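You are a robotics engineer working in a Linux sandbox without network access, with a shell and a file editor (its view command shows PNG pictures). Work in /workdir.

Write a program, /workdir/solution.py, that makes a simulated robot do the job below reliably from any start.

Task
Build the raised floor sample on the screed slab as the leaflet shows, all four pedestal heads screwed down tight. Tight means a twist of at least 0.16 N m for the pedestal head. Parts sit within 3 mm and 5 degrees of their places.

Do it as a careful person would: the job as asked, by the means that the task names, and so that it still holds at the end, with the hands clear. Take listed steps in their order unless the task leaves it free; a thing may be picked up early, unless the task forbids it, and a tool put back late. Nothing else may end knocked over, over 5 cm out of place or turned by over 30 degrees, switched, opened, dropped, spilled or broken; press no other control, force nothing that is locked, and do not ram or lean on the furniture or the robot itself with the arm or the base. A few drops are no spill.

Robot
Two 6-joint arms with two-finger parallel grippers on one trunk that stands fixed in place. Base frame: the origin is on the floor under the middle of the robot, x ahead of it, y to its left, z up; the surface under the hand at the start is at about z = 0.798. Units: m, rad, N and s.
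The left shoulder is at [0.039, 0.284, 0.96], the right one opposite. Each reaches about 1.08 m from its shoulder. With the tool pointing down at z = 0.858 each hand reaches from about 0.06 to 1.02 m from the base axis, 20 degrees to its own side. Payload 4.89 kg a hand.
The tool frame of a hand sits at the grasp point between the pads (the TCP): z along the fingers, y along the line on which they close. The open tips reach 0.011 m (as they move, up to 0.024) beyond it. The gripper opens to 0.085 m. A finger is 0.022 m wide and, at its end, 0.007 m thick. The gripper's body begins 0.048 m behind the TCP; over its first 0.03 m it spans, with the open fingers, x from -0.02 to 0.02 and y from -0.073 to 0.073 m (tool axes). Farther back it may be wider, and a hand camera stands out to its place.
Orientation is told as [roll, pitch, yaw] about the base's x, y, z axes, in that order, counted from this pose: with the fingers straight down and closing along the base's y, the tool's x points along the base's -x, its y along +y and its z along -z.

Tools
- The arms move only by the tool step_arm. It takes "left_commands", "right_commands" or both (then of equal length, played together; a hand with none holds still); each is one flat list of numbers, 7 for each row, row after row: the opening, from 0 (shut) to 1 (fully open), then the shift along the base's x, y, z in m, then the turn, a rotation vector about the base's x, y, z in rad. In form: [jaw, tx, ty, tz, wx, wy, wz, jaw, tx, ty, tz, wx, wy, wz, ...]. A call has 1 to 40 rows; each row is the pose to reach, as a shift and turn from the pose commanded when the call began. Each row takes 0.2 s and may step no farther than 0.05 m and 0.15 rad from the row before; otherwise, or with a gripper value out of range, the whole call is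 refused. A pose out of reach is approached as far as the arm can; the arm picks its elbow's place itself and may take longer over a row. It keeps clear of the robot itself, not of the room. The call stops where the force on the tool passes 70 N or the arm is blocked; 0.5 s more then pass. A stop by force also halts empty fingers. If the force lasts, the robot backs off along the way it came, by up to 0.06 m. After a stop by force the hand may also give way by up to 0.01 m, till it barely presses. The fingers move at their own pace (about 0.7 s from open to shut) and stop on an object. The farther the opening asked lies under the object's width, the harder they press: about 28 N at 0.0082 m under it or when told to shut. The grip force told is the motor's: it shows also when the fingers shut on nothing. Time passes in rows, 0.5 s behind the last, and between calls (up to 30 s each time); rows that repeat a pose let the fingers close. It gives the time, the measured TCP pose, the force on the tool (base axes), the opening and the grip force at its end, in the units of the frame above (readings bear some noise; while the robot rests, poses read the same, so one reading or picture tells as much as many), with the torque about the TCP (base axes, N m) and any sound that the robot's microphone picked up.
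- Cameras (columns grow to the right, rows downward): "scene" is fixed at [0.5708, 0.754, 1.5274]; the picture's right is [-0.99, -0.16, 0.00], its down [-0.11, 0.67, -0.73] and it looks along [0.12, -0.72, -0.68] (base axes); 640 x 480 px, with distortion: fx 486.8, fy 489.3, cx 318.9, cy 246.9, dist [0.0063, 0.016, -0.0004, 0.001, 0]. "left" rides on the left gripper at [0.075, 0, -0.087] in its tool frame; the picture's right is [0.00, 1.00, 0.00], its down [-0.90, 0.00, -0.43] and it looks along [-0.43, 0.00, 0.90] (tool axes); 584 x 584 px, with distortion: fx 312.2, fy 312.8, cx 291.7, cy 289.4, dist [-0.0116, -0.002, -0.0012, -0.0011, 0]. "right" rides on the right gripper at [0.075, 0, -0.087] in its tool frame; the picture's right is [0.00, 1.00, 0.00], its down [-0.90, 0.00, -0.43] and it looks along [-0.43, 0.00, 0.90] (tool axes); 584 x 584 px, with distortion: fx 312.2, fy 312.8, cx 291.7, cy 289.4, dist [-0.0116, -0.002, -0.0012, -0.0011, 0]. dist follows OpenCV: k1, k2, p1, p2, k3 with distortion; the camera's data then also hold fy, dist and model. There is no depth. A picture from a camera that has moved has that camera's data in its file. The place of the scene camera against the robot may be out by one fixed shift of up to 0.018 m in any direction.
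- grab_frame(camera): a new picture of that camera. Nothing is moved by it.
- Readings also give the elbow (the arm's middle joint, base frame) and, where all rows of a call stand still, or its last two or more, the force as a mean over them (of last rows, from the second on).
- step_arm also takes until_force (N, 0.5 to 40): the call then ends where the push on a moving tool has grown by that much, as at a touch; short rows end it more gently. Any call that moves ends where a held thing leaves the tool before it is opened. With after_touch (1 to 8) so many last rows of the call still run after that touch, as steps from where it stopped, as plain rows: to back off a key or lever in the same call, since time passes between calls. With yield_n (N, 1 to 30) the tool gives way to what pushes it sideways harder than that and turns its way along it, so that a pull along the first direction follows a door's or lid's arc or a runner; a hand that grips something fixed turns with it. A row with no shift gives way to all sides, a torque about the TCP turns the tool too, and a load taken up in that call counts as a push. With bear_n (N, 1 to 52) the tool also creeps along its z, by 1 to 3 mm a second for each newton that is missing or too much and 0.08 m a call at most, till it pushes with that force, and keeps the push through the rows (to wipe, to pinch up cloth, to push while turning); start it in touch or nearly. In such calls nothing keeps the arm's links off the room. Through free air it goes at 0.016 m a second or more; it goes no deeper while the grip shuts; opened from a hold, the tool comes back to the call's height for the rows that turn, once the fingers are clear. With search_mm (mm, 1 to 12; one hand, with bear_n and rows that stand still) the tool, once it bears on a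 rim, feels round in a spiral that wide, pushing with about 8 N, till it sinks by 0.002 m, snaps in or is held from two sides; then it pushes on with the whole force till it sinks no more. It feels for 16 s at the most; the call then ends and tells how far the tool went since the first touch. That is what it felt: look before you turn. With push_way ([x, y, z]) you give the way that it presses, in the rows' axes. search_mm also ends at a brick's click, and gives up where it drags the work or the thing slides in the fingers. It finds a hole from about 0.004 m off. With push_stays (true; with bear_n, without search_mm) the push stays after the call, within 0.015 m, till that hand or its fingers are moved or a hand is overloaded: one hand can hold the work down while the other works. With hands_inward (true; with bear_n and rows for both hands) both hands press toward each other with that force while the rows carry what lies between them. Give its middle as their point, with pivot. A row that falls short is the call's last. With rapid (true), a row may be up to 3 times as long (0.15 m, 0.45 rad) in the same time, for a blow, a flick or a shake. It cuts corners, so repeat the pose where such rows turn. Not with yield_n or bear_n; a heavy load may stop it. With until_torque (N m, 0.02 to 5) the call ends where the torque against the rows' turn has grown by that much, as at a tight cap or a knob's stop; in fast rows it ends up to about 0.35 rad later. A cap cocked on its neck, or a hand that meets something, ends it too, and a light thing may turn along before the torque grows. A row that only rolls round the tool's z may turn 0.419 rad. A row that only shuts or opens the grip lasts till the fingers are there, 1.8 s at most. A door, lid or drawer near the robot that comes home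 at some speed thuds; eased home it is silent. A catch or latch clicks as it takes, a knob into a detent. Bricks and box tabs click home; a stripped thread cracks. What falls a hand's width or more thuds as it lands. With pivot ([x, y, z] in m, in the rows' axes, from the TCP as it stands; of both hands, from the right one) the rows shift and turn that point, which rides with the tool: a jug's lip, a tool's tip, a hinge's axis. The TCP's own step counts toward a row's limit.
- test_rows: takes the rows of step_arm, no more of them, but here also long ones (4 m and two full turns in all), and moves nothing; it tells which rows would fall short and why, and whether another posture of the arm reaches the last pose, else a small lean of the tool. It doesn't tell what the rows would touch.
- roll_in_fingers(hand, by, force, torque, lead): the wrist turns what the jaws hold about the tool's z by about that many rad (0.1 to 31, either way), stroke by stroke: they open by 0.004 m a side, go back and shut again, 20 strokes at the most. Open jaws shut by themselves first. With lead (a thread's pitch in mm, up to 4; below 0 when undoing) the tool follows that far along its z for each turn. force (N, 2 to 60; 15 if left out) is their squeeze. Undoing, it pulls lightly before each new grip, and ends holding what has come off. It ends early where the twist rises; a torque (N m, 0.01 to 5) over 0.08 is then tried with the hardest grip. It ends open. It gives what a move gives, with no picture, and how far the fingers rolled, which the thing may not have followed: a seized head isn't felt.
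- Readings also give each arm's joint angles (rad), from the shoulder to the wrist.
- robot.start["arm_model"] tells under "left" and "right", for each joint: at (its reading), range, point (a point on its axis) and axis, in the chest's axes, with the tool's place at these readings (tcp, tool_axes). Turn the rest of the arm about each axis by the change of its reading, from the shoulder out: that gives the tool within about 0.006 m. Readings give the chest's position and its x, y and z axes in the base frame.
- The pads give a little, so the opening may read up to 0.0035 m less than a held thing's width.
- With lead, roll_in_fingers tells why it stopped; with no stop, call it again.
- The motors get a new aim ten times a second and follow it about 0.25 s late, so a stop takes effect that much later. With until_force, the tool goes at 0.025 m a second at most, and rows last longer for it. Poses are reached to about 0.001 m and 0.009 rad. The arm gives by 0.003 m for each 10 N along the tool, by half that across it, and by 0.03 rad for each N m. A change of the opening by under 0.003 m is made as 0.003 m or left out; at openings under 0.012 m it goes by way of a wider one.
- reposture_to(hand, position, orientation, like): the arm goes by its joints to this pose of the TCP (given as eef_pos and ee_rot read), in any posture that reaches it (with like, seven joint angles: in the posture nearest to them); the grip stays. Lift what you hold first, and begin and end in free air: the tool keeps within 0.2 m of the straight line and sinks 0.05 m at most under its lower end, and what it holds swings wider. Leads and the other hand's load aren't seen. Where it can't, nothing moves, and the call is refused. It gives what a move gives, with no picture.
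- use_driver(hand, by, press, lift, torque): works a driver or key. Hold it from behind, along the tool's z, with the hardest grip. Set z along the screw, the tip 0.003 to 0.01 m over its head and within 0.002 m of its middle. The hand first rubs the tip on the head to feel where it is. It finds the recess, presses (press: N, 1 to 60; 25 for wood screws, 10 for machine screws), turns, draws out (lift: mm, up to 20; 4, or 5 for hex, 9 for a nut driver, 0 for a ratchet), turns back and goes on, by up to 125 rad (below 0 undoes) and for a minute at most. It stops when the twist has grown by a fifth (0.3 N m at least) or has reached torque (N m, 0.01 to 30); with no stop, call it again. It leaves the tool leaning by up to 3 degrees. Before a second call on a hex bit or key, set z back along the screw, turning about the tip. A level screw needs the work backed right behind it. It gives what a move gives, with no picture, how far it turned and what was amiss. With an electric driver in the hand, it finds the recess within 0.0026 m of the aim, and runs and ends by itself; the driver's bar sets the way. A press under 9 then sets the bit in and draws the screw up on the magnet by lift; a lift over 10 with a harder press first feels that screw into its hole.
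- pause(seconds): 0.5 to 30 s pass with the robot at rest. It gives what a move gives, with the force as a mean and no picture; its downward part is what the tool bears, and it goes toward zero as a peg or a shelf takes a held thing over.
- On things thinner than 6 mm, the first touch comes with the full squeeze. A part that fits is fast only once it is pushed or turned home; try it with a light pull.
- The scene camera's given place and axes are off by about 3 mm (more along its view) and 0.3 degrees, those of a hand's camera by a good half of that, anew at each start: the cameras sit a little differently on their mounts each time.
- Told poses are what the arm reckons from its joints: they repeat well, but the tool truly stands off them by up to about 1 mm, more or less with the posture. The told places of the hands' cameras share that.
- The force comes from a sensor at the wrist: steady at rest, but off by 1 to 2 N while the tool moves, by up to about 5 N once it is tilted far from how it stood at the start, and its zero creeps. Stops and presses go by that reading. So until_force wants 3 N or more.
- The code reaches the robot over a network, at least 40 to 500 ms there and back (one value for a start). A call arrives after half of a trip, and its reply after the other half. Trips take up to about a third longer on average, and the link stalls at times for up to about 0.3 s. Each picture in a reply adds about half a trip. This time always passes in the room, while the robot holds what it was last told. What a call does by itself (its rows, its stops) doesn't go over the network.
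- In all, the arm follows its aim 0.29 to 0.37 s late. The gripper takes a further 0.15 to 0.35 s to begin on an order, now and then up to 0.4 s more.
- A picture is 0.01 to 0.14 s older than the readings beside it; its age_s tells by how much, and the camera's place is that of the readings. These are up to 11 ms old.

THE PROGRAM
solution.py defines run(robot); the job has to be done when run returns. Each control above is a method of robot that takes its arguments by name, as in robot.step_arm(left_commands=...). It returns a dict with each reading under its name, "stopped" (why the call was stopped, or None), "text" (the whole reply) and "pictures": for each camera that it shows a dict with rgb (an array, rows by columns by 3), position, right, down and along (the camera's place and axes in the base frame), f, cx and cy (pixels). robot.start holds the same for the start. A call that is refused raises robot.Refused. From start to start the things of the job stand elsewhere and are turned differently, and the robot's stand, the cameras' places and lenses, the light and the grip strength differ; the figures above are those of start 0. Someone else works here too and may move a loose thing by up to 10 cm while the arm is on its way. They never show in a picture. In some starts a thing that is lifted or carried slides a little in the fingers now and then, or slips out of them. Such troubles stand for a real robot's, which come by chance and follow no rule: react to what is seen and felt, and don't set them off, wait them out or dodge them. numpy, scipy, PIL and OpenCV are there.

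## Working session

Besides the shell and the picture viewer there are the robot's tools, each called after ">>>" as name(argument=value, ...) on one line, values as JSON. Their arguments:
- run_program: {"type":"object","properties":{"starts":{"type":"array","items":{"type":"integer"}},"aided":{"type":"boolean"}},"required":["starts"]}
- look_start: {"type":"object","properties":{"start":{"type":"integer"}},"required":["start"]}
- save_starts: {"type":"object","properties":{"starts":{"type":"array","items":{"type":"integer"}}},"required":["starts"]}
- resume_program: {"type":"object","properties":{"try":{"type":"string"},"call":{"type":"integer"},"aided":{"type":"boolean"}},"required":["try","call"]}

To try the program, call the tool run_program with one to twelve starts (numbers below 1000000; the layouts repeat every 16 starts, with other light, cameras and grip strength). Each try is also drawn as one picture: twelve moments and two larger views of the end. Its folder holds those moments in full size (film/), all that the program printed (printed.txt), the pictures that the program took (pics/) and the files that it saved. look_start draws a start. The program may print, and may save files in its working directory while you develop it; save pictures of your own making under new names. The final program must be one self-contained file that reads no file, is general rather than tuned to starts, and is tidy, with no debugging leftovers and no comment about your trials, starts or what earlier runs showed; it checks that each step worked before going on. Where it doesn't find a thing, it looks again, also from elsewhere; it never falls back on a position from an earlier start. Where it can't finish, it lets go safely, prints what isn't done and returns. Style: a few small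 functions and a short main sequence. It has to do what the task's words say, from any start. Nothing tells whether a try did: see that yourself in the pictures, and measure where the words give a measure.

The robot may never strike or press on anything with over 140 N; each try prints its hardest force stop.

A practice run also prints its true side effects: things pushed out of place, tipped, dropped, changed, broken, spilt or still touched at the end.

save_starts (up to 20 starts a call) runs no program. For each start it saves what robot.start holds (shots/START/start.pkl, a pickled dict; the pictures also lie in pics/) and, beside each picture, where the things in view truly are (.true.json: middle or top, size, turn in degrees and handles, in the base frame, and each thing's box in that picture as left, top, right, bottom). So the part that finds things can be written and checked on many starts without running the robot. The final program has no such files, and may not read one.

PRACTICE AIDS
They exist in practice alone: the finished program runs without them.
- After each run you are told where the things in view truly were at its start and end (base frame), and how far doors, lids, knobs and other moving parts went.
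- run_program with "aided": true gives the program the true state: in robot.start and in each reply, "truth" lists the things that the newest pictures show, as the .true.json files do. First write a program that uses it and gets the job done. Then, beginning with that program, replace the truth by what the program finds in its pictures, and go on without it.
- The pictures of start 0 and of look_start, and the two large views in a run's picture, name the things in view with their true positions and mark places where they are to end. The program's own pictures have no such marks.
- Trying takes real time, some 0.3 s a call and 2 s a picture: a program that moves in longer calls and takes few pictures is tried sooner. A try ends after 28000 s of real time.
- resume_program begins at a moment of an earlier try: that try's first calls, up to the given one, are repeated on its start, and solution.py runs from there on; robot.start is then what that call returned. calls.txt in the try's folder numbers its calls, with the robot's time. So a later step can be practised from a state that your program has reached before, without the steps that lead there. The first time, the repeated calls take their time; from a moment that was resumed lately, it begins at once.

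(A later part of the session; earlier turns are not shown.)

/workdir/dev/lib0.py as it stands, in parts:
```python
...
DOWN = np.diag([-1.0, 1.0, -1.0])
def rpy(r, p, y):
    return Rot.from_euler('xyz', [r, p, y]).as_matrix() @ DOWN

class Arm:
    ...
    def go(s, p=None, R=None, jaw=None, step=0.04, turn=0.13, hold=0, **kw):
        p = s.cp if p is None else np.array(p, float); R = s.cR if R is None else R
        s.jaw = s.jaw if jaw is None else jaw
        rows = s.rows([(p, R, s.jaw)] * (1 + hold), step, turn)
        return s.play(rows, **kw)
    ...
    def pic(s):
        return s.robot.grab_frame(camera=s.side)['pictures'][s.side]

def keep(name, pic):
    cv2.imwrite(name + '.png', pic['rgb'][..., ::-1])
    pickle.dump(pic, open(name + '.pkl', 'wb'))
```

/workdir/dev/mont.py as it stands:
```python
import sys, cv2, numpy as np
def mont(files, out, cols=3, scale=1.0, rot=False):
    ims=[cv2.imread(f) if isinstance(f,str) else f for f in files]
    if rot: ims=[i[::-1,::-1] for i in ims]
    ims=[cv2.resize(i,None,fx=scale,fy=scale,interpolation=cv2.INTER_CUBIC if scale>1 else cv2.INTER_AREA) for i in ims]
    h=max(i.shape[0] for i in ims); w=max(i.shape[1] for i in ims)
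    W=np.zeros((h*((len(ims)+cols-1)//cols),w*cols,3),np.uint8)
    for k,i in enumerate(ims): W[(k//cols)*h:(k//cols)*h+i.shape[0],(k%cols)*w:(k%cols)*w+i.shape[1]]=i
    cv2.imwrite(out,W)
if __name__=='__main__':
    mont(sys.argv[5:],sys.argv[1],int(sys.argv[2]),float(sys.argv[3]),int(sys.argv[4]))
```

View /workdir/my/a.png

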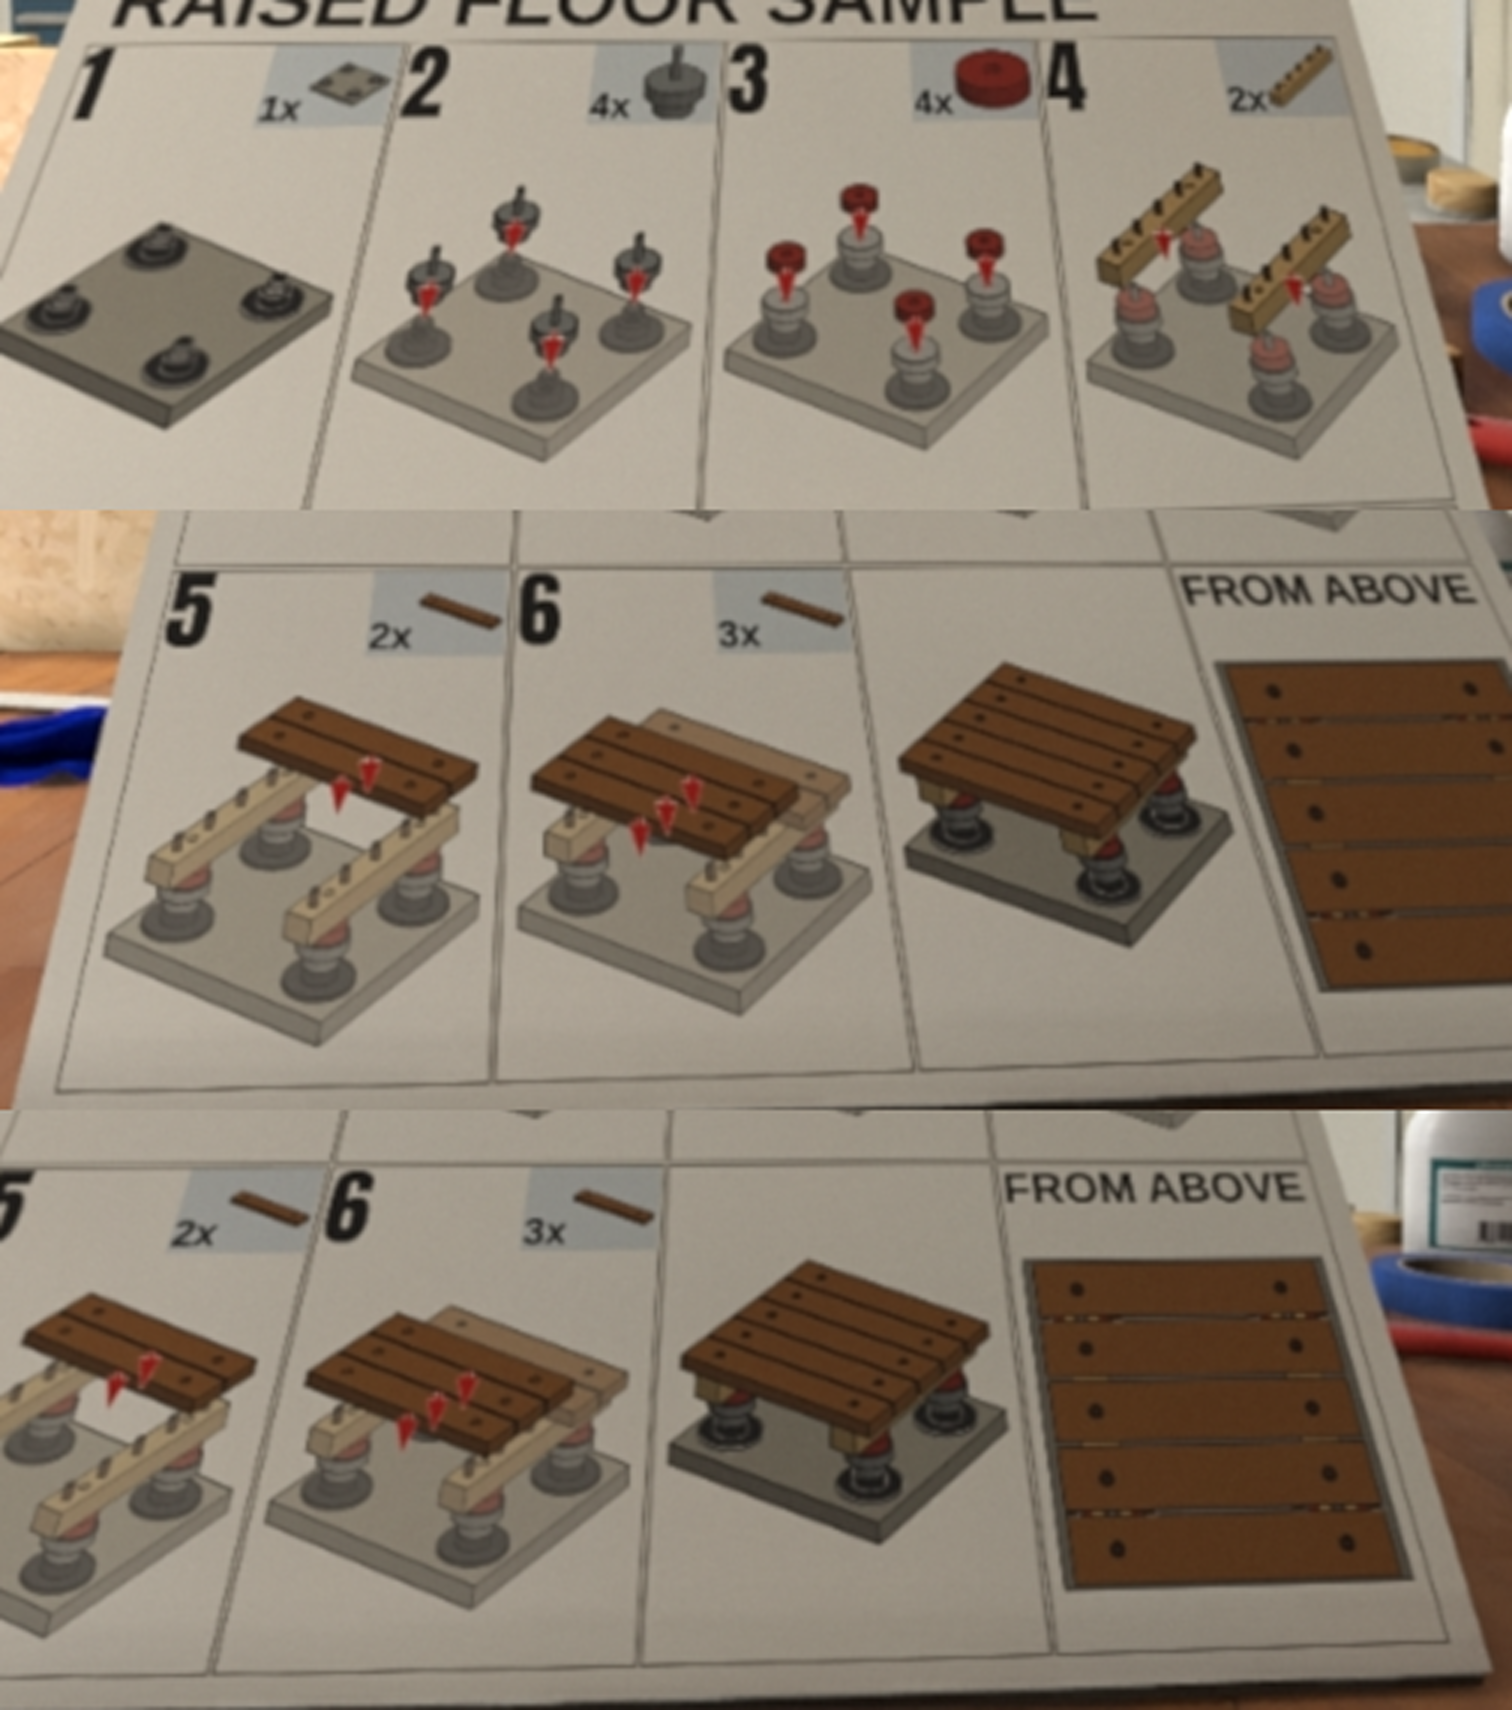

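```bash
cd /workdir; cat >> dev/lib0.py <<'E'

CAM_P = np.array([0.075, 0, -0.087]); CAM_TILT = np.arctan2(0.431, 0.9023)
def view(arm, target, dist, yaw, pitch, name, ahead=0.25):
    """camera looks at target; pitch = tool pitch"""
    R = rpy(0, pitch, yaw)
    a = CAM_TILT - ahead
    d = R @ np.array([-np.sin(a), 0, np.cos(a)])
    p = np.array(target) - d * dist - R @ CAM_P
    arm.go(p, R, hold=1)
    keep(name, arm.pic())
E
cat > dev/e1.py <<'E'
def run(robot):
    L, R = Arm(robot, 'left'), Arm(robot, 'right')
    L.go([0.45, 0.45, 1.1])
    k = 0
    def V(arm, t, d, y, p, n, ahead=0.25):
        nonlocal k
        arm.go([arm.cp[0], arm.cp[1], max(arm.cp[2], 0.97)])
        view(arm, t, d, y, p, f'{n}_{k:02d}', ahead); k += 1
    for y in (0, 1.57, -1.57):
        V(R, [0.702, 0.05, 0.84], 0.26, y, 0.1, 'slab')
    V(R, [0.64, -0.025, 0.845], 0.15, 0, 0, 'stud', 0.3)
    V(R, [0.64, -0.025, 0.845], 0.13, 0, -0.9, 'stud', 0.3)
    V(R, [0.64, -0.025, 0.845], 0.13, 1.57, -0.9, 'stud', 0.3)
    V(R, [0.677, -0.226, 0.835], 0.15, 0, 0, 'head', 0.3)
    V(R, [0.677, -0.226, 0.835], 0.13, 0, -0.9, 'head', 0.3)
    V(R, [0.677, -0.226, 0.835], 0.13, 1.0, -0.9, 'head', 0.3)
    V(R, [0.702, -0.162, 0.835], 0.18, 1.57, 0.1, 'batten', 0.3)
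    V(R, [0.702, -0.162, 0.835], 0.18, -1.57, 0.1, 'batten', 0.3)
    V(R, [0.652, -0.105, 0.835], 0.18, 0, -0.7, 'batten', 0.3)
    V(R, [0.738, -0.318, 0.82], 0.13, 0, 0, 'pad', 0.35)
    V(R, [0.738, -0.318, 0.82], 0.14, 0, -0.8, 'pad', 0.35)
    R.go([0.45, -0.4, 1.1], DOWN)
    V(L, [0.656, 0.302, 0.822], 0.18, 0, 0.1, 'board', 0.3)
    V(L, [0.587, 0.302, 0.822], 0.18, 0, -0.6, 'board', 0.3)
    V(L, [0.587, 0.377, 0.822], 0.13, 0, 0, 'board', 0.44)
E
cat dev/lib0.py dev/e1.py > solution.py
```

```text
(no output)
```

>>> run_program(starts=[15])

```text
start 15: the program ran to its end; ended at 98 s after 55 calls; force stops 0; side effects: none; picture: runs/003_start15/film.png
truly, at the start (base frame, m): rubber pad middle [0.801, -0.288, 0.813], turned -11.0 degrees; rubber pad middle [0.871, -0.269, 0.813], turned -119.0 degrees; rubber pad middle [0.738, -0.318, 0.813], turned -121.0 degrees; rubber pad middle [0.879, -0.06, 0.813], turned 76.0 degrees; pegged batten middle [0.652, -0.105, 0.826], turned 94.0 degrees; pegged batten middle [0.702, -0.162, 0.826], turned -90.0 degrees; drilled floorboard middle [0.587, 0.302, 0.814], turned -90.0 degrees; drilled floorboard middle [0.656, 0.302, 0.814], turned -90.0 degrees; drilled floorboard middle [0.725, 0.302, 0.814], turned -90.0 degrees; drilled floorboard middle [0.794, 0.302, 0.814], turned -90.0 degrees; drilled floorboard middle [0.863, 0.302, 0.814], turned -91.0 degrees; pedestal head middle [0.881, -0.366, 0.815], turned -93.0 degrees; pedestal head middle [0.677, -0.226, 0.834], turned -90.0 degrees; pedestal head middle [0.752, -0.226, 0.834], turned -90.0 degrees; pedestal head middle [0.863, -0.152, 0.829], turned -142.0 degrees; screed slab middle [0.702, 0.05, 0.832], turned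 -90.0 degrees
truly, at the end (base frame, m): rubber pad middle [0.801, -0.288, 0.813], turned -11.0 degrees; rubber pad middle [0.871, -0.269, 0.813], turned -119.0 degrees; rubber pad middle [0.738, -0.318, 0.813], turned -121.0 degrees; pegged batten middle [0.652, -0.105, 0.826], turned 94.0 degrees; pegged batten middle [0.702, -0.162, 0.826], turned -90.0 degrees; drilled floorboard middle [0.587, 0.302, 0.814], turned -90.0 degrees; drilled floorboard middle [0.656, 0.302, 0.814], turned -90.0 degrees; drilled floorboard middle [0.725, 0.302, 0.814], turned -90.0 degrees; drilled floorboard middle [0.794, 0.302, 0.814], turned -90.0 degrees; drilled floorboard middle [0.863, 0.302, 0.814], turned -91.0 degrees; pedestal head middle [0.881, -0.366, 0.815], turned -93.0 degrees; pedestal head middle [0.677, -0.226, 0.834], turned -90.0 degrees; pedestal head middle [0.752, -0.226, 0.834], turned -90.0 degrees; pedestal head middle [0.863, -0.152, 0.829], turned -142.0 degrees; screed slab middle [0.702, 0.05, 0.832], turned -90.0 degrees; cream work board middle [0.742, 0.05, 0.802], turned -90.0 degrees
```

```bash
cd /workdir; cd runs/*start15; pwd; ls *.png; python3 ../../dev/mont.py ../../my/a.png 3 1 1 slab_00.png stud_0[345].png head_0[67].png;  python3 ../../dev/mont.py ../../my/b.png 3 1 1 batten_{09,11}.png pad*.png board_1[46].png
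```

```text
/workdir/runs/003_start15
batten_09.png
batten_10.png
batten_11.png
board_14.png
board_15.png
board_16.png
film.png
head_06.png
head_07.png
head_08.png
pad_12.png
pad_13.png
slab_00.png
slab_01.png
slab_02.png
stud_03.png
stud_04.png
stud_05.png
```

View /workdir/my/a.png

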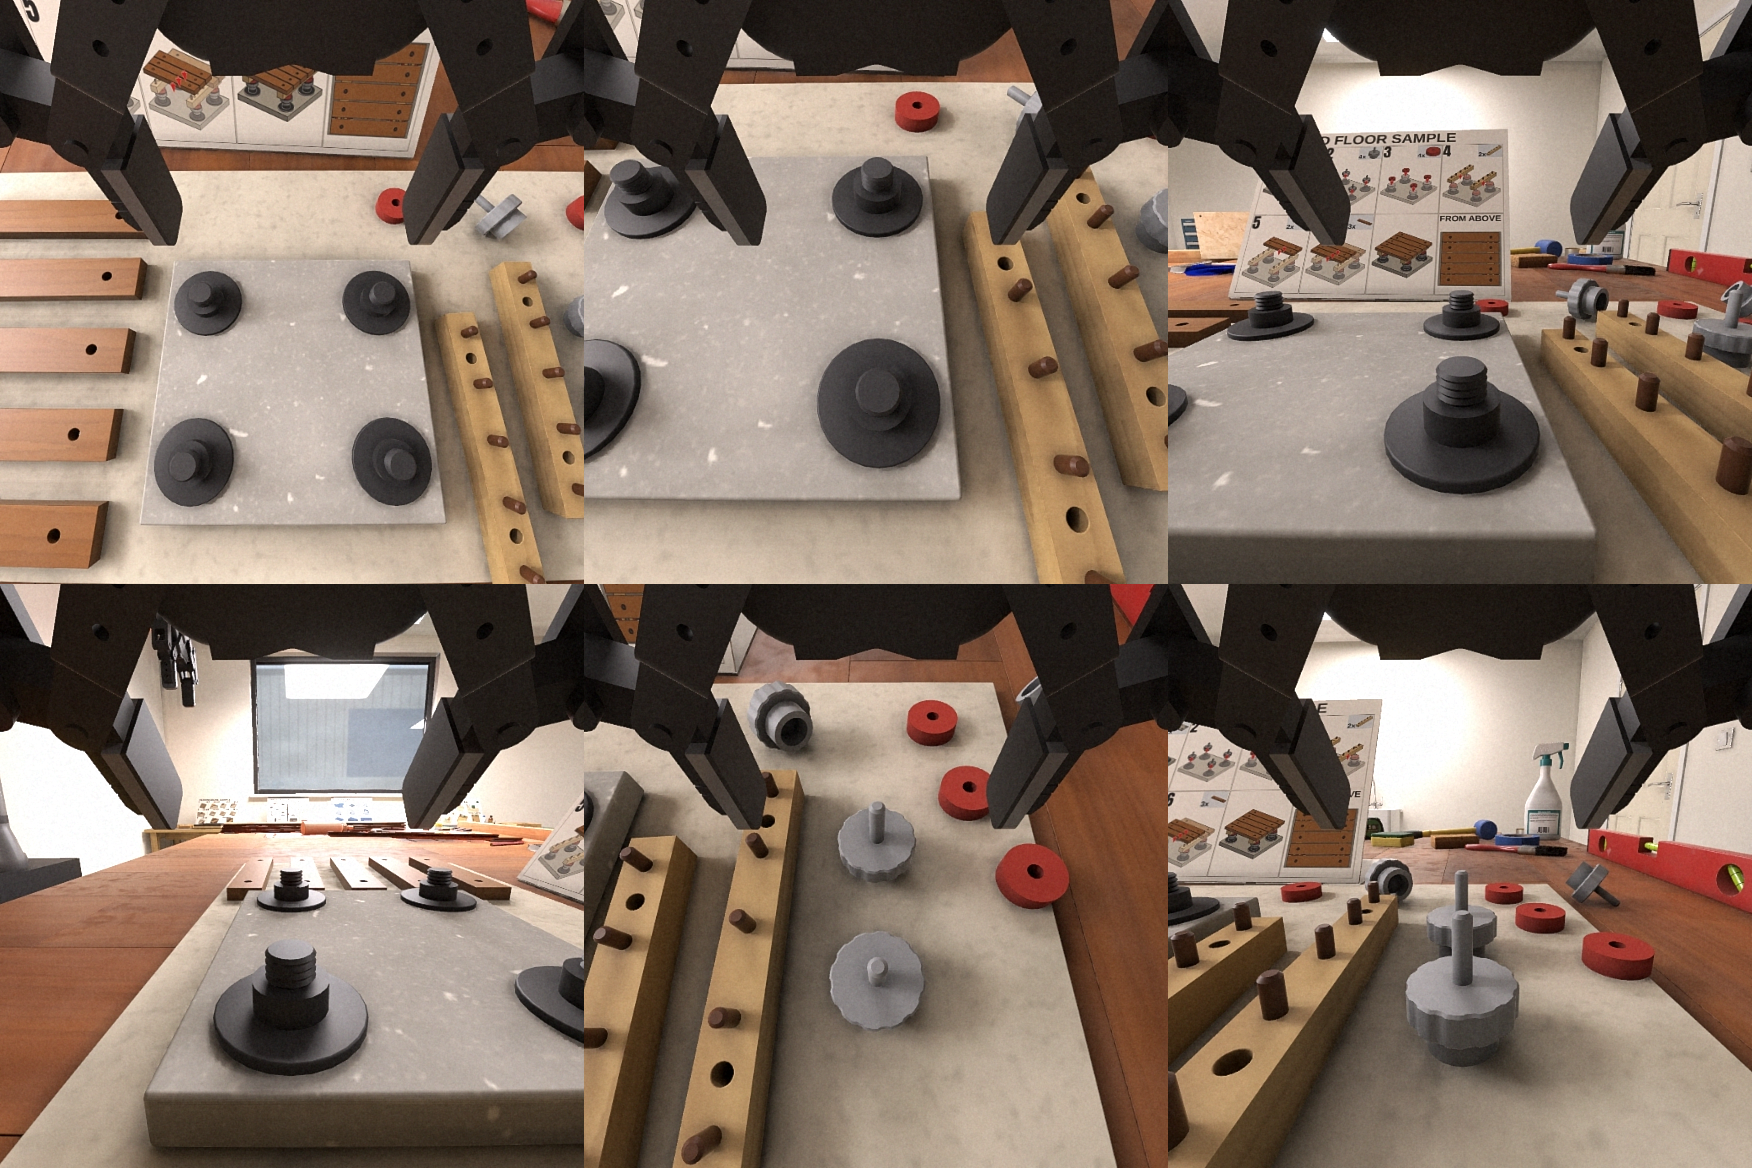

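View /workdir/my/b.png

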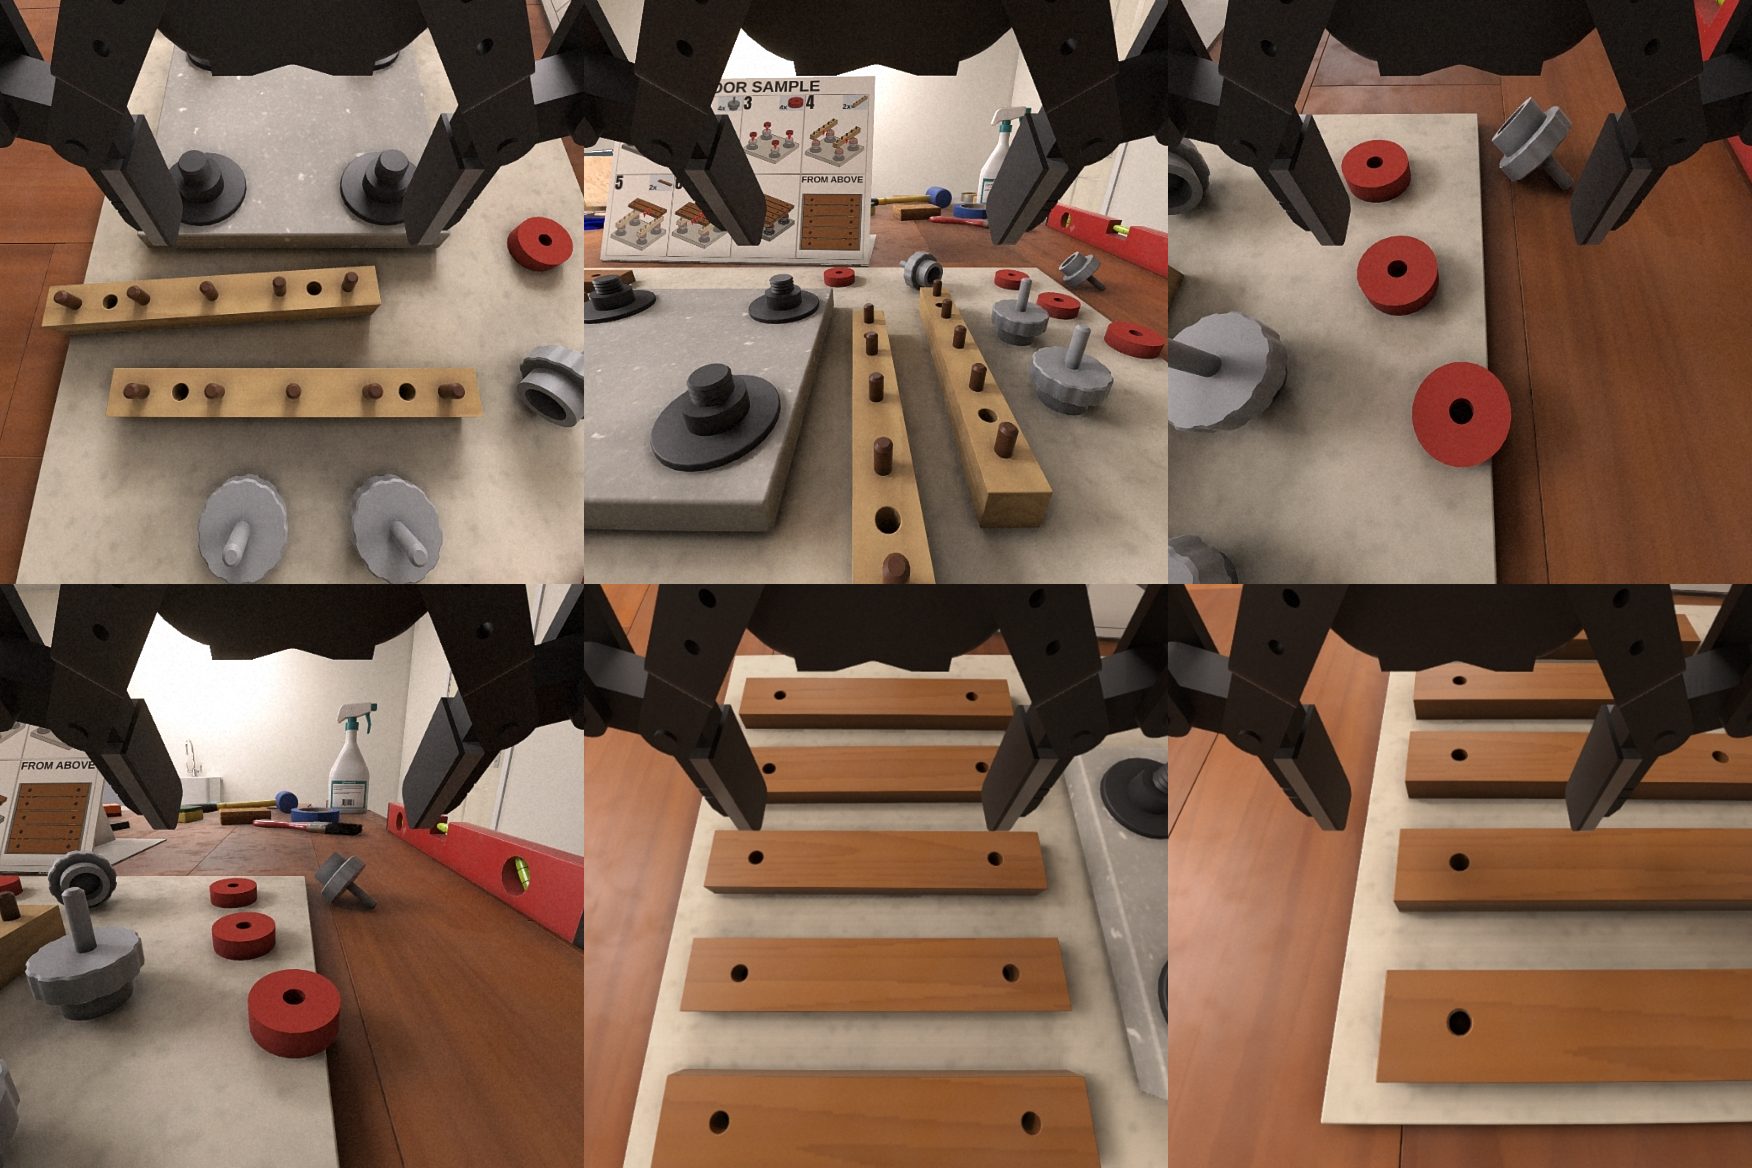

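```bash
cd /workdir; python3 - <<'E'
import pickle,numpy as np
for s in range(16):
    d=pickle.load(open(f'shots/{s}/start.pkl','rb'))
    p=d['pictures']['left'];q=d['pictures']['right']
    print(s,p['rgb'].shape,p['f'],q['f'],p['cx'],p['cy'],p['dist'],d['left_eef_pos'],d['right_eef_pos'],d['left_ee_rot'],d['chest position'], np.round(p['position']-d['left_eef_pos'],4), p['along'])
E
python3 dev/mont.py my/a.png 4 0.75 1 shots/{1,3,4,5,6,8,10,11,12,13,14,9}/pics/000_left.png
```

```text
0 (584, 584, 3) 312.2 312.2 291.7 289.4 [-0.0116 -0.002  -0.0012 -0.0011  0.    ] [0.5176, 0.2146, 1.1372] [0.5533, -0.2206, 1.0625] [0.0, 0.0, 0.0] [0.0, -0.0001, 0.9599] [-0.0751  0.0004  0.0865] [ 4.312e-01  2.000e-04 -9.022e-01]
1 (584, 584, 3) 312.2 312.2 291.7 289.4 [-0.0116 -0.002  -0.0012 -0.0011  0.    ] [0.5261, 0.1935, 1.0856] [0.5446, -0.2619, 1.1613] [0.0, 0.002, 0.002] [0.0001, 0.0002, 0.96] [-0.0747 -0.0005  0.0866] [ 4.290e-01 -1.000e-04 -9.034e-01]
2 (584, 584, 3) 312.2 312.2 291.7 289.4 [-0.0116 -0.002  -0.0012 -0.0011  0.    ] [0.5348, 0.1674, 1.1311] [0.5363, -0.384, 1.0966] [0.0, 0.002, 0.0] [0.0001, -0.0001, 0.96] [-0.0747  0.0005  0.0862] [ 0.4296 -0.0024 -0.903 ]
3 (584, 584, 3) 312.2 312.2 291.7 289.4 [-0.0116 -0.002  -0.0012 -0.0011  0.    ] [0.4748, 0.4082, 1.1021] [0.4711, -0.0553, 1.1293] [0.0, 0.0, 0.0] [-0.0, -0.0002, 0.9599] [-0.0748  0.0005  0.0864] [ 4.287e-01  3.000e-04 -9.035e-01]
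4 (584, 584, 3) 312.2 312.2 291.7 289.4 [-0.0116 -0.002  -0.0012 -0.0011  0.    ] [0.5472, 0.1198, 1.0572] [0.5507, -0.3745, 1.1432] [0.0, 0.002, -0.002] [0.0001, -0.0001, 0.96] [-0.0748 -0.0001  0.0863] [ 0.4291 -0.0025 -0.9033]
5 (584, 584, 3) 312.2 312.2 291.7 289.4 [-0.0116 -0.002  -0.0012 -0.0011  0.    ] [0.529, 0.1859, 1.1047] [0.6079, -0.2605, 1.0962] [-0.002, -0.002, 0.0] [0.0002, 0.0, 0.9599] [-0.0752 -0.0005  0.0862] [ 0.4306 -0.0016 -0.9025]
6 (584, 584, 3) 312.2 312.2 291.7 289.4 [-0.0116 -0.002  -0.0012 -0.0011  0.    ] [0.5307, 0.1801, 1.1209] [0.5985, -0.2892, 1.1216] [0.0, 0.0, 0.0] [-0.0, 0.0, 0.9599] [-0.0749 -0.0003  0.0866] [ 0.4301 -0.0019 -0.9027]
7 (584, 584, 3) 312.2 312.2 291.7 289.4 [-0.0116 -0.002  -0.0012 -0.0011  0.    ] [0.5502, 0.1044, 1.1053] [0.5957, -0.3941, 1.1284] [-0.002, 0.0, 0.0] [0.0001, 0.0001, 0.9599] [-0.0747 -0.0003  0.0866] [ 0.4312 -0.0011 -0.9022]
8 (584, 584, 3) 312.2 312.2 291.7 289.4 [-0.0116 -0.002  -0.0012 -0.0011  0.    ] [0.501, 0.3646, 1.0771] [0.4707, -0.0577, 1.1218] [0.0, 0.0, 0.0] [-0.0001, 0.0001, 0.96] [-0.0747  0.0004  0.0866] [ 4.296e-01 -5.000e-04 -9.030e-01]
9 (584, 584, 3) 312.2 312.2 291.7 289.4 [-0.0116 -0.002  -0.0012 -0.0011  0.    ] [0.5168, 0.217, 1.1457] [0.5312, -0.1798, 1.1581] [0.0, 0.0, 0.0] [-0.0001, 0.0002, 0.96] [-0.0751 -0.0007  0.0864] [ 4.307e-01  5.000e-04 -9.025e-01]
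10 (584, 584, 3) 312.2 312.2 291.7 289.4 [-0.0116 -0.002  -0.0012 -0.0011  0.    ] [0.541, 0.1469, 1.1157] [0.5472, -0.3195, 1.0655] [0.0, 0.0, 0.0] [0.0001, 0.0, 0.9599] [-0.0755  0.0003  0.0863] [ 4.295e-01 -5.000e-04 -9.031e-01]
11 (584, 584, 3) 312.2 312.2 291.7 289.4 [-0.0116 -0.002  -0.0012 -0.0011  0.    ] [0.569, 0.2673, 1.0733] [0.6329, -0.3592, 1.0993] [0.0, 0.0, 0.0] [0.0001, -0.0002, 0.96] [-0.0758 -0.0001  0.0866] [ 4.297e-01  8.000e-04 -9.030e-01]
12 (584, 584, 3) 312.2 312.2 291.7 289.4 [-0.0116 -0.002  -0.0012 -0.0011  0.    ] [0.6087, 0.3356, 1.0568] [0.5312, -0.1788, 1.1153] [0.0, 0.0, 0.0] [0.0001, -0.0, 0.9599] [-0.0753  0.0003  0.0868] [ 4.307e-01  3.000e-04 -9.026e-01]
13 (584, 584, 3) 312.2 312.2 291.7 289.4 [-0.0116 -0.002  -0.0012 -0.0011  0.    ] [0.5333, 0.1717, 1.1413] [0.6132, -0.2818, 1.0834] [0.002, -0.002, -0.002] [0.0, 0.0002, 0.96] [-0.0755  0.0007  0.0861] [ 0.4332  0.0015 -0.9013]
14 (584, 584, 3) 312.2 312.2 291.7 289.4 [-0.0116 -0.002  -0.0012 -0.0011  0.    ] [0.5795, 0.2822, 1.0562] [0.579, -0.2344, 1.1057] [0.0, 0.0, 0.002] [-0.0001, -0.0001, 0.9601] [-0.0747  0.0004  0.0863] [ 4.312e-01 -1.000e-04 -9.022e-01]
15 (584, 584, 3) 312.2 312.2 291.7 289.4 [-0.0116 -0.002  -0.0012 -0.0011  0.    ] [0.5281, 0.1877, 1.159] [0.5063, -0.2406, 1.1446] [0.0, 0.0, 0.0] [-0.0001, 0.0002, 0.96] [-0.0754  0.0005  0.0862] [ 0.4307 -0.0014 -0.9024]
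```

View /workdir/my/a.png

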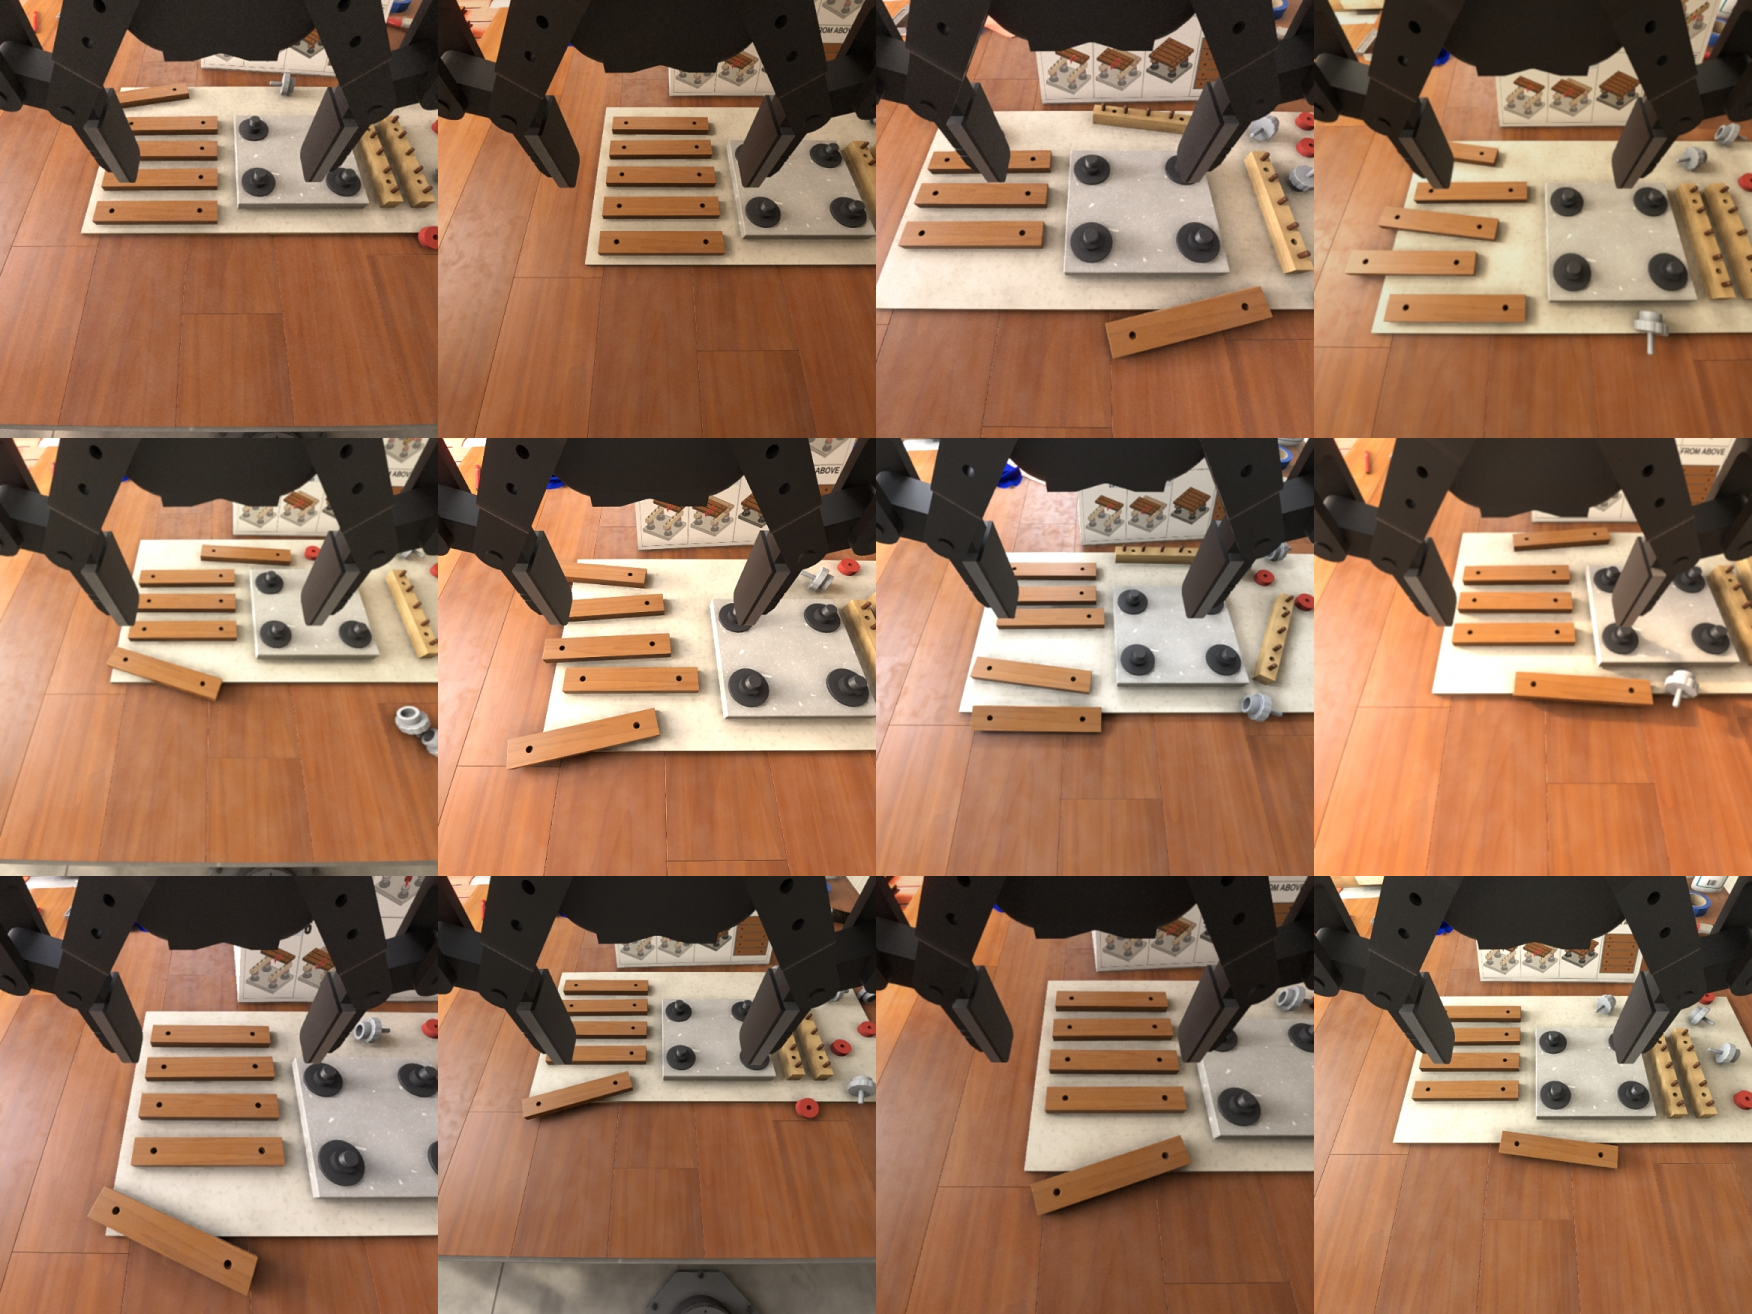

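```bash
cd /workdir; cat > dev/fit0.py <<'E'
import numpy as np, cv2, pickle, glob
from scipy.spatial.transform import Rotation as Rot
def pose(p=(0,0,0),R=np.eye(3)):
    T=np.eye(4);T[:3,:3]=R;T[:3,3]=p;return T
def twist(v): return pose(v[:3],Rot.from_rotvec(v[3:]).as_matrix())
def ap(T,X): return X@T[:3,:3].T+T[:3,3]
class View:
    def __init__(s,pic):
        s.K=np.array([[pic['f'],0,pic['cx']],[0,pic['fy'],pic['cy']],[0,0,1]])
        m=cv2.initUndistortRectifyMap(s.K,np.array(pic['dist']),None,s.K,pic['rgb'].shape[1::-1],cv2.CV_32FC1)
        s.rgb=cv2.remap(pic['rgb'],*m,cv2.INTER_CUBIC,borderMode=cv2.BORDER_REPLICATE)
        s.img=cv2.GaussianBlur(s.rgb.astype(np.float32),(0,0),0.7)
        s.T0=pose(pic['position'],Rot.from_matrix(np.column_stack([pic['right'],pic['down'],pic['along']])).as_matrix()); s.T=s.T0
        s.free=np.ones(s.rgb.shape[:2],np.uint8)
        cv2.fillPoly(s.free,[np.array([[0,415],[80,400],[150,330],[195,330],[195,390],[170,450],[175,480],[410,480],[415,450],[390,390],[390,330],[435,330],[500,400],[584,415],[584,584],[0,584]])],0)
    def proj(s,X):
        c=(X-s.T[:3,3])@s.T[:3,:3]
        return c[...,:2]/c[...,2:]*s.K[[0,1],[0,1]]+s.K[:2,2]
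def samp(img,uv): return cv2.remap(img,uv[...,0].astype(np.float32),uv[...,1].astype(np.float32),cv2.INTER_LINEAR,borderMode=cv2.BORDER_REPLICATE)
def outline(solids,eye):
    P=[];T=[];V=[]
    for s in solids:
        if s[0]=='box':
            c,h=np.array(s[1]),np.array(s[2]);n=s[3]
            for a in range(3):
                b,d=(a+1)%3,(a+2)%3
                for sb in(-1,1):
                    for sd in(-1,1):
                        p=np.zeros((n[a],3));p[:,a]=np.linspace(-1,1,n[a]+2)[1:-1]*h[a];p[:,b]=sb*h[b];p[:,d]=sd*h[d]
                        P.append(p+c);T.append(np.tile(np.eye(3)[a],(n[a],1)))
        else:
            _,x,y,r,z0,z1,n=s[:7]
            a=np.arange(n)*2*np.pi/n;u=np.c_[np.cos(a),np.sin(a),0*a]
            for z in ((z0,z1) if s[0]!='tube' else ()):
                P.append(u*r+[x,y,z]);T.append(u[:,[1,0,2]]*[-1,1,0])
            if s[0]!='hole':
                e=eye[:2]-[x,y];d=np.linalg.norm(e);b=np.arctan2(e[1],e[0]);g=np.arccos(min(1,r/d))
                for q in(b+g,b-g):
                    z=np.linspace(z0,z1,7)[1:-1];P.append(np.c_[0*z+x+r*np.cos(q),0*z+y+r*np.sin(q),z]);T.append(np.tile([0,0,1.],(5,1)))
    return np.vstack(P),np.vstack(T)
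def hidden(solids,P,eye,m=0.0002):
    D=eye-P;D=np.where(abs(D)<1e-9,1e-9,D);out=np.zeros(len(P),bool)
    for s in solids:
        if s[0]=='box':
            c,h=np.array(s[1]),np.array(s[2])-m
            a,b=(c-h-P)/D,(c+h-P)/D;t0,t1=np.minimum(a,b).max(1),np.maximum(a,b).min(1)
        elif s[0]!='hole':
            _,x,y,r,z0,z1,n=s[:7];o=P[:,:2]-[x,y];A=(D[:,:2]**2).sum(1);B=(o*D[:,:2]).sum(1);q=B*B-A*((o*o).sum(1)-(r-m)**2)
            w=np.sqrt(np.maximum(q,0));a,b=(z0+m-P[:,2])/D[:,2],(z1-m-P[:,2])/D[:,2]
            t0=np.maximum((-B-w)/A,np.minimum(a,b));t1=np.minimum((-B+w)/A,np.maximum(a,b))
        else: continue
        out|=t1>np.maximum(t0,0)
    return out
def match(v,solids,T,L):
    eye=ap(np.linalg.inv(T),v.T[:3,3]);P,Tn=outline(solids,eye);ok=~hidden(solids,P,eye)
    uv=v.proj(ap(T,P));t=v.proj(ap(T,P+Tn*1e-4))-uv;t/=np.linalg.norm(t,axis=1)[:,None]+1e-12;n=t[:,::-1]*[-1,1]
    ok&=(uv>5).all(1)&(uv<578).all(1)&(samp(v.free,uv[None])[0]>0)
    s=np.arange(-L-1,L+1.01,.5);pr=sum(samp(v.img,uv[:,None]+s[None,:,None]*n[:,None]+k*t[:,None]) for k in(-1,0,1))/3
    g=np.linalg.norm(pr[:,2:]-pr[:,:-2],axis=2);s=s[1:-1]
    pk=(g[:,1:-1]>=g[:,2:])&(g[:,1:-1]>=g[:,:-2]);k=(np.sqrt(g[:,1:-1])*pk*np.exp(-.5*(s[1:-1]/(L*.7))**2)).argmax(1)+1;i=np.arange(len(k))
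    a,b,c=g[i,k-1],g[i,k],g[i,k+1];d=s[k]+.25*(a-c)/np.minimum(a-2*b+c,-1e-6);ok&=(b>3)&pk[i,k-1]
    return ok,uv+d[:,None]*n,n,uv
E
cat > dev/dims.py <<'E'
import sys;sys.path.insert(0,'dev')
from fit0 import *
from mont import mont
from scipy.optimize import least_squares
D=dict(sx=75.,sy=66,st=20,dr=30,dh=4,cr=15,ch=16,tr=9,th=30,  hs=15,h1=14,h2=26,hd=21.7,hp=4,ht=53, pr=19,ph=12,pq=4.8, bw=13,bh=24,bl=103,bp=42,bq=4,bt=14,bo=61,br=5, fl=105,fw=19.5,fh=15,fo=75,fr=5)
names=list(D)
def models(x):
    d={k:v/1000 for k,v in zip(names,x)};g=type('g',(),d)
    slab=[('box',(0,0,g.st/2),(.106,.112,g.st/2),(30,30,3))]
    for a in(-1,1):
        for b in(-1,1):
            x,y=a*g.sy,b*g.sx
            slab+=[('cyl',x,y,g.dr,g.st,g.st+g.dh,40),('cyl',x,y,g.cr,g.st+g.dh,g.st+g.ch,24),('cyl',x,y,g.tr,g.st+g.ch,g.st+g.th,20)]
    head=[('cyl',0,0,g.hs,0,g.h1,30),('cyl',0,0,g.hd,g.h1,g.h2,50),('cyl',0,0,g.hp,g.h2,g.ht,12)]
    pad=[('cyl',0,0,g.pr,0,g.ph,50),('hole',0,0,g.pq,0,g.ph,20)]
    bat=[('box',(0,0,g.bh/2),(g.bl,g.bw,g.bh/2),(30,6,4))]+[('cyl',i*g.bp,0,g.bq,g.bh,g.bh+g.bt,12) for i in range(-2,3)]+[('hole',i*g.bo,0,g.br,0,g.bh,20) for i in(-1,1)]
    brd=[('box',(0,0,g.fh/2),(g.fl,g.fw,g.fh/2),(30,8,3))]+[('hole',i*g.fo,0,g.fr,0,g.fh,20) for i in(-1,1)]
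    return dict(slab=slab,head=head,pad=pad,bat=bat,brd=brd)
fs=sorted(glob.glob('runs/003_start15/*.pkl'),key=lambda f:f[-6:]);V=[View(pickle.load(open(f,'rb'))) for f in fs]
O=[('slab',.702,.05,0,range(6)),('head',.677,-.226,0,[6,7,8,9,10]),('head',.752,-.226,0,[6,9,10,11]),('pad',.738,-.318,0,[6,8,12,13]),('pad',.801,-.288,0,[7,8,12,13]),('bat',.702,-.162,0,[6,7,9,10,11]),('bat',.652,-.105,4,[3,9,10,11]),('brd',.656,.302,90,[14,15,16]),('brd',.587,.302,90,[14,15,16])]
x=np.r_[list(D.values()),np.zeros(12),np.zeros(3*len(O))];n=len(D)
def setup(x):
    for i,v in enumerate(V): v.T=v.T0@twist(x[n+6*(i>=14):n+6+6*(i>=14)]/1000)
    o=x[n+12:].reshape(-1,3)/1000
    return models(x[:n]),[pose((a[1]+b[0],a[2]+b[1],.807),Rot.from_euler('z',np.radians(a[3])+b[2]).as_matrix()) for a,b in zip(O,o)]
x0=x.copy()
for L in(9,7,5,4,3,3,2):
    M,Ts=setup(x);C=[[match(V[j],M[o[0]],T,L) for j in o[4]] for o,T in zip(O,Ts)]
    def res(x):
        M,Ts=setup(x);r=[]
        for o,T,c in zip(O,Ts,C):
            for j,(ok,q,nn,_) in zip(o[4],c):
                P,_=outline(M[o[0]],ap(np.linalg.inv(T),V[j].T[:3,3]));r.append(((V[j].proj(ap(T,P))-q)*nn).sum(1)[ok])
        return np.r_[np.concatenate(r),(x-x0)*.05]
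    s=least_squares(res,x,loss='cauchy',f_scale=L/4,max_nfev=4,diff_step=None);x=s.x;print(L,np.median(abs(s.fun)))
print({k:round(float(v),2) for k,v in zip(names,x)});print(x[n:n+12].round(2));print(x[n+12:].reshape(-1,3).round(2))
M,Ts=setup(x);out=[]
for oi,j in[(0,4),(1,7),(3,13),(5,11),(5,9),(8,16)]:
    ok,q,nn,uv=match(V[j],M[O[oi][0]],Ts[oi],3);im=cv2.resize(V[j].rgb[...,::-1],None,fx=3,fy=3,interpolation=cv2.INTER_CUBIC)
    for p in uv[ok]: cv2.circle(im,(int(p[0]*3+1.5),int(p[1]*3+1.5)),1,(0,255,0),-1)
    out.append(im[180:780,580:1180] if j!=16 else im[150:750,580:1180])
mont(out,'my/a.png',3,1,True)
E
time python3 dev/dims.py
```

```text
9 0.6705444202316483
7 0.4445591671609604
5 0.38185281113318237
4 0.33915342024708395
3 0.326368656639189
3 0.3226567956609988
2 0.31005710184578583
{'sx': 75.05, 'sy': 63.03, 'st': 20.46, 'dr': 29.8, 'dh': 4.65, 'cr': 14.93, 'ch': 16.67, 'tr': 8.81, 'th': 28.83, 'hs': 15.32, 'h1': 12.7, 'h2': 25.37, 'hd': 21.26, 'hp': 3.89, 'ht': 52.02, 'pr': 18.95, 'ph': 11.72, 'pq': 4.6, 'bw': 12.95, 'bh': 23.48, 'bl': 102.79, 'bp': 42.0, 'bq': 3.88, 'bt': 13.48, 'bo': 62.97, 'br': 4.61, 'fl': 105.21, 'fw': 19.47, 'fh': 14.79, 'fo': 75.46, 'fr': 4.66}
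[-0.03 -0.13  3.14  1.48  0.8   2.56 -2.08  1.39 -1.64  3.32 -5.06 -0.61]
[[-0.09  0.38 -0.04]
 [-0.29  0.46  0.01]
 [-0.28  0.48 -0.01]
 [-0.47  0.31 -0.02]
 [-0.55  0.32 -0.02]
 [-0.32  0.24 -0.58]
 [-0.2   0.2  -3.54]
 [ 0.34 -2.44  0.11]
 [-0.19 -2.15 -2.5 ]]
real	0m28.307s
user	0m32.157s
sys	0m0.272s
```

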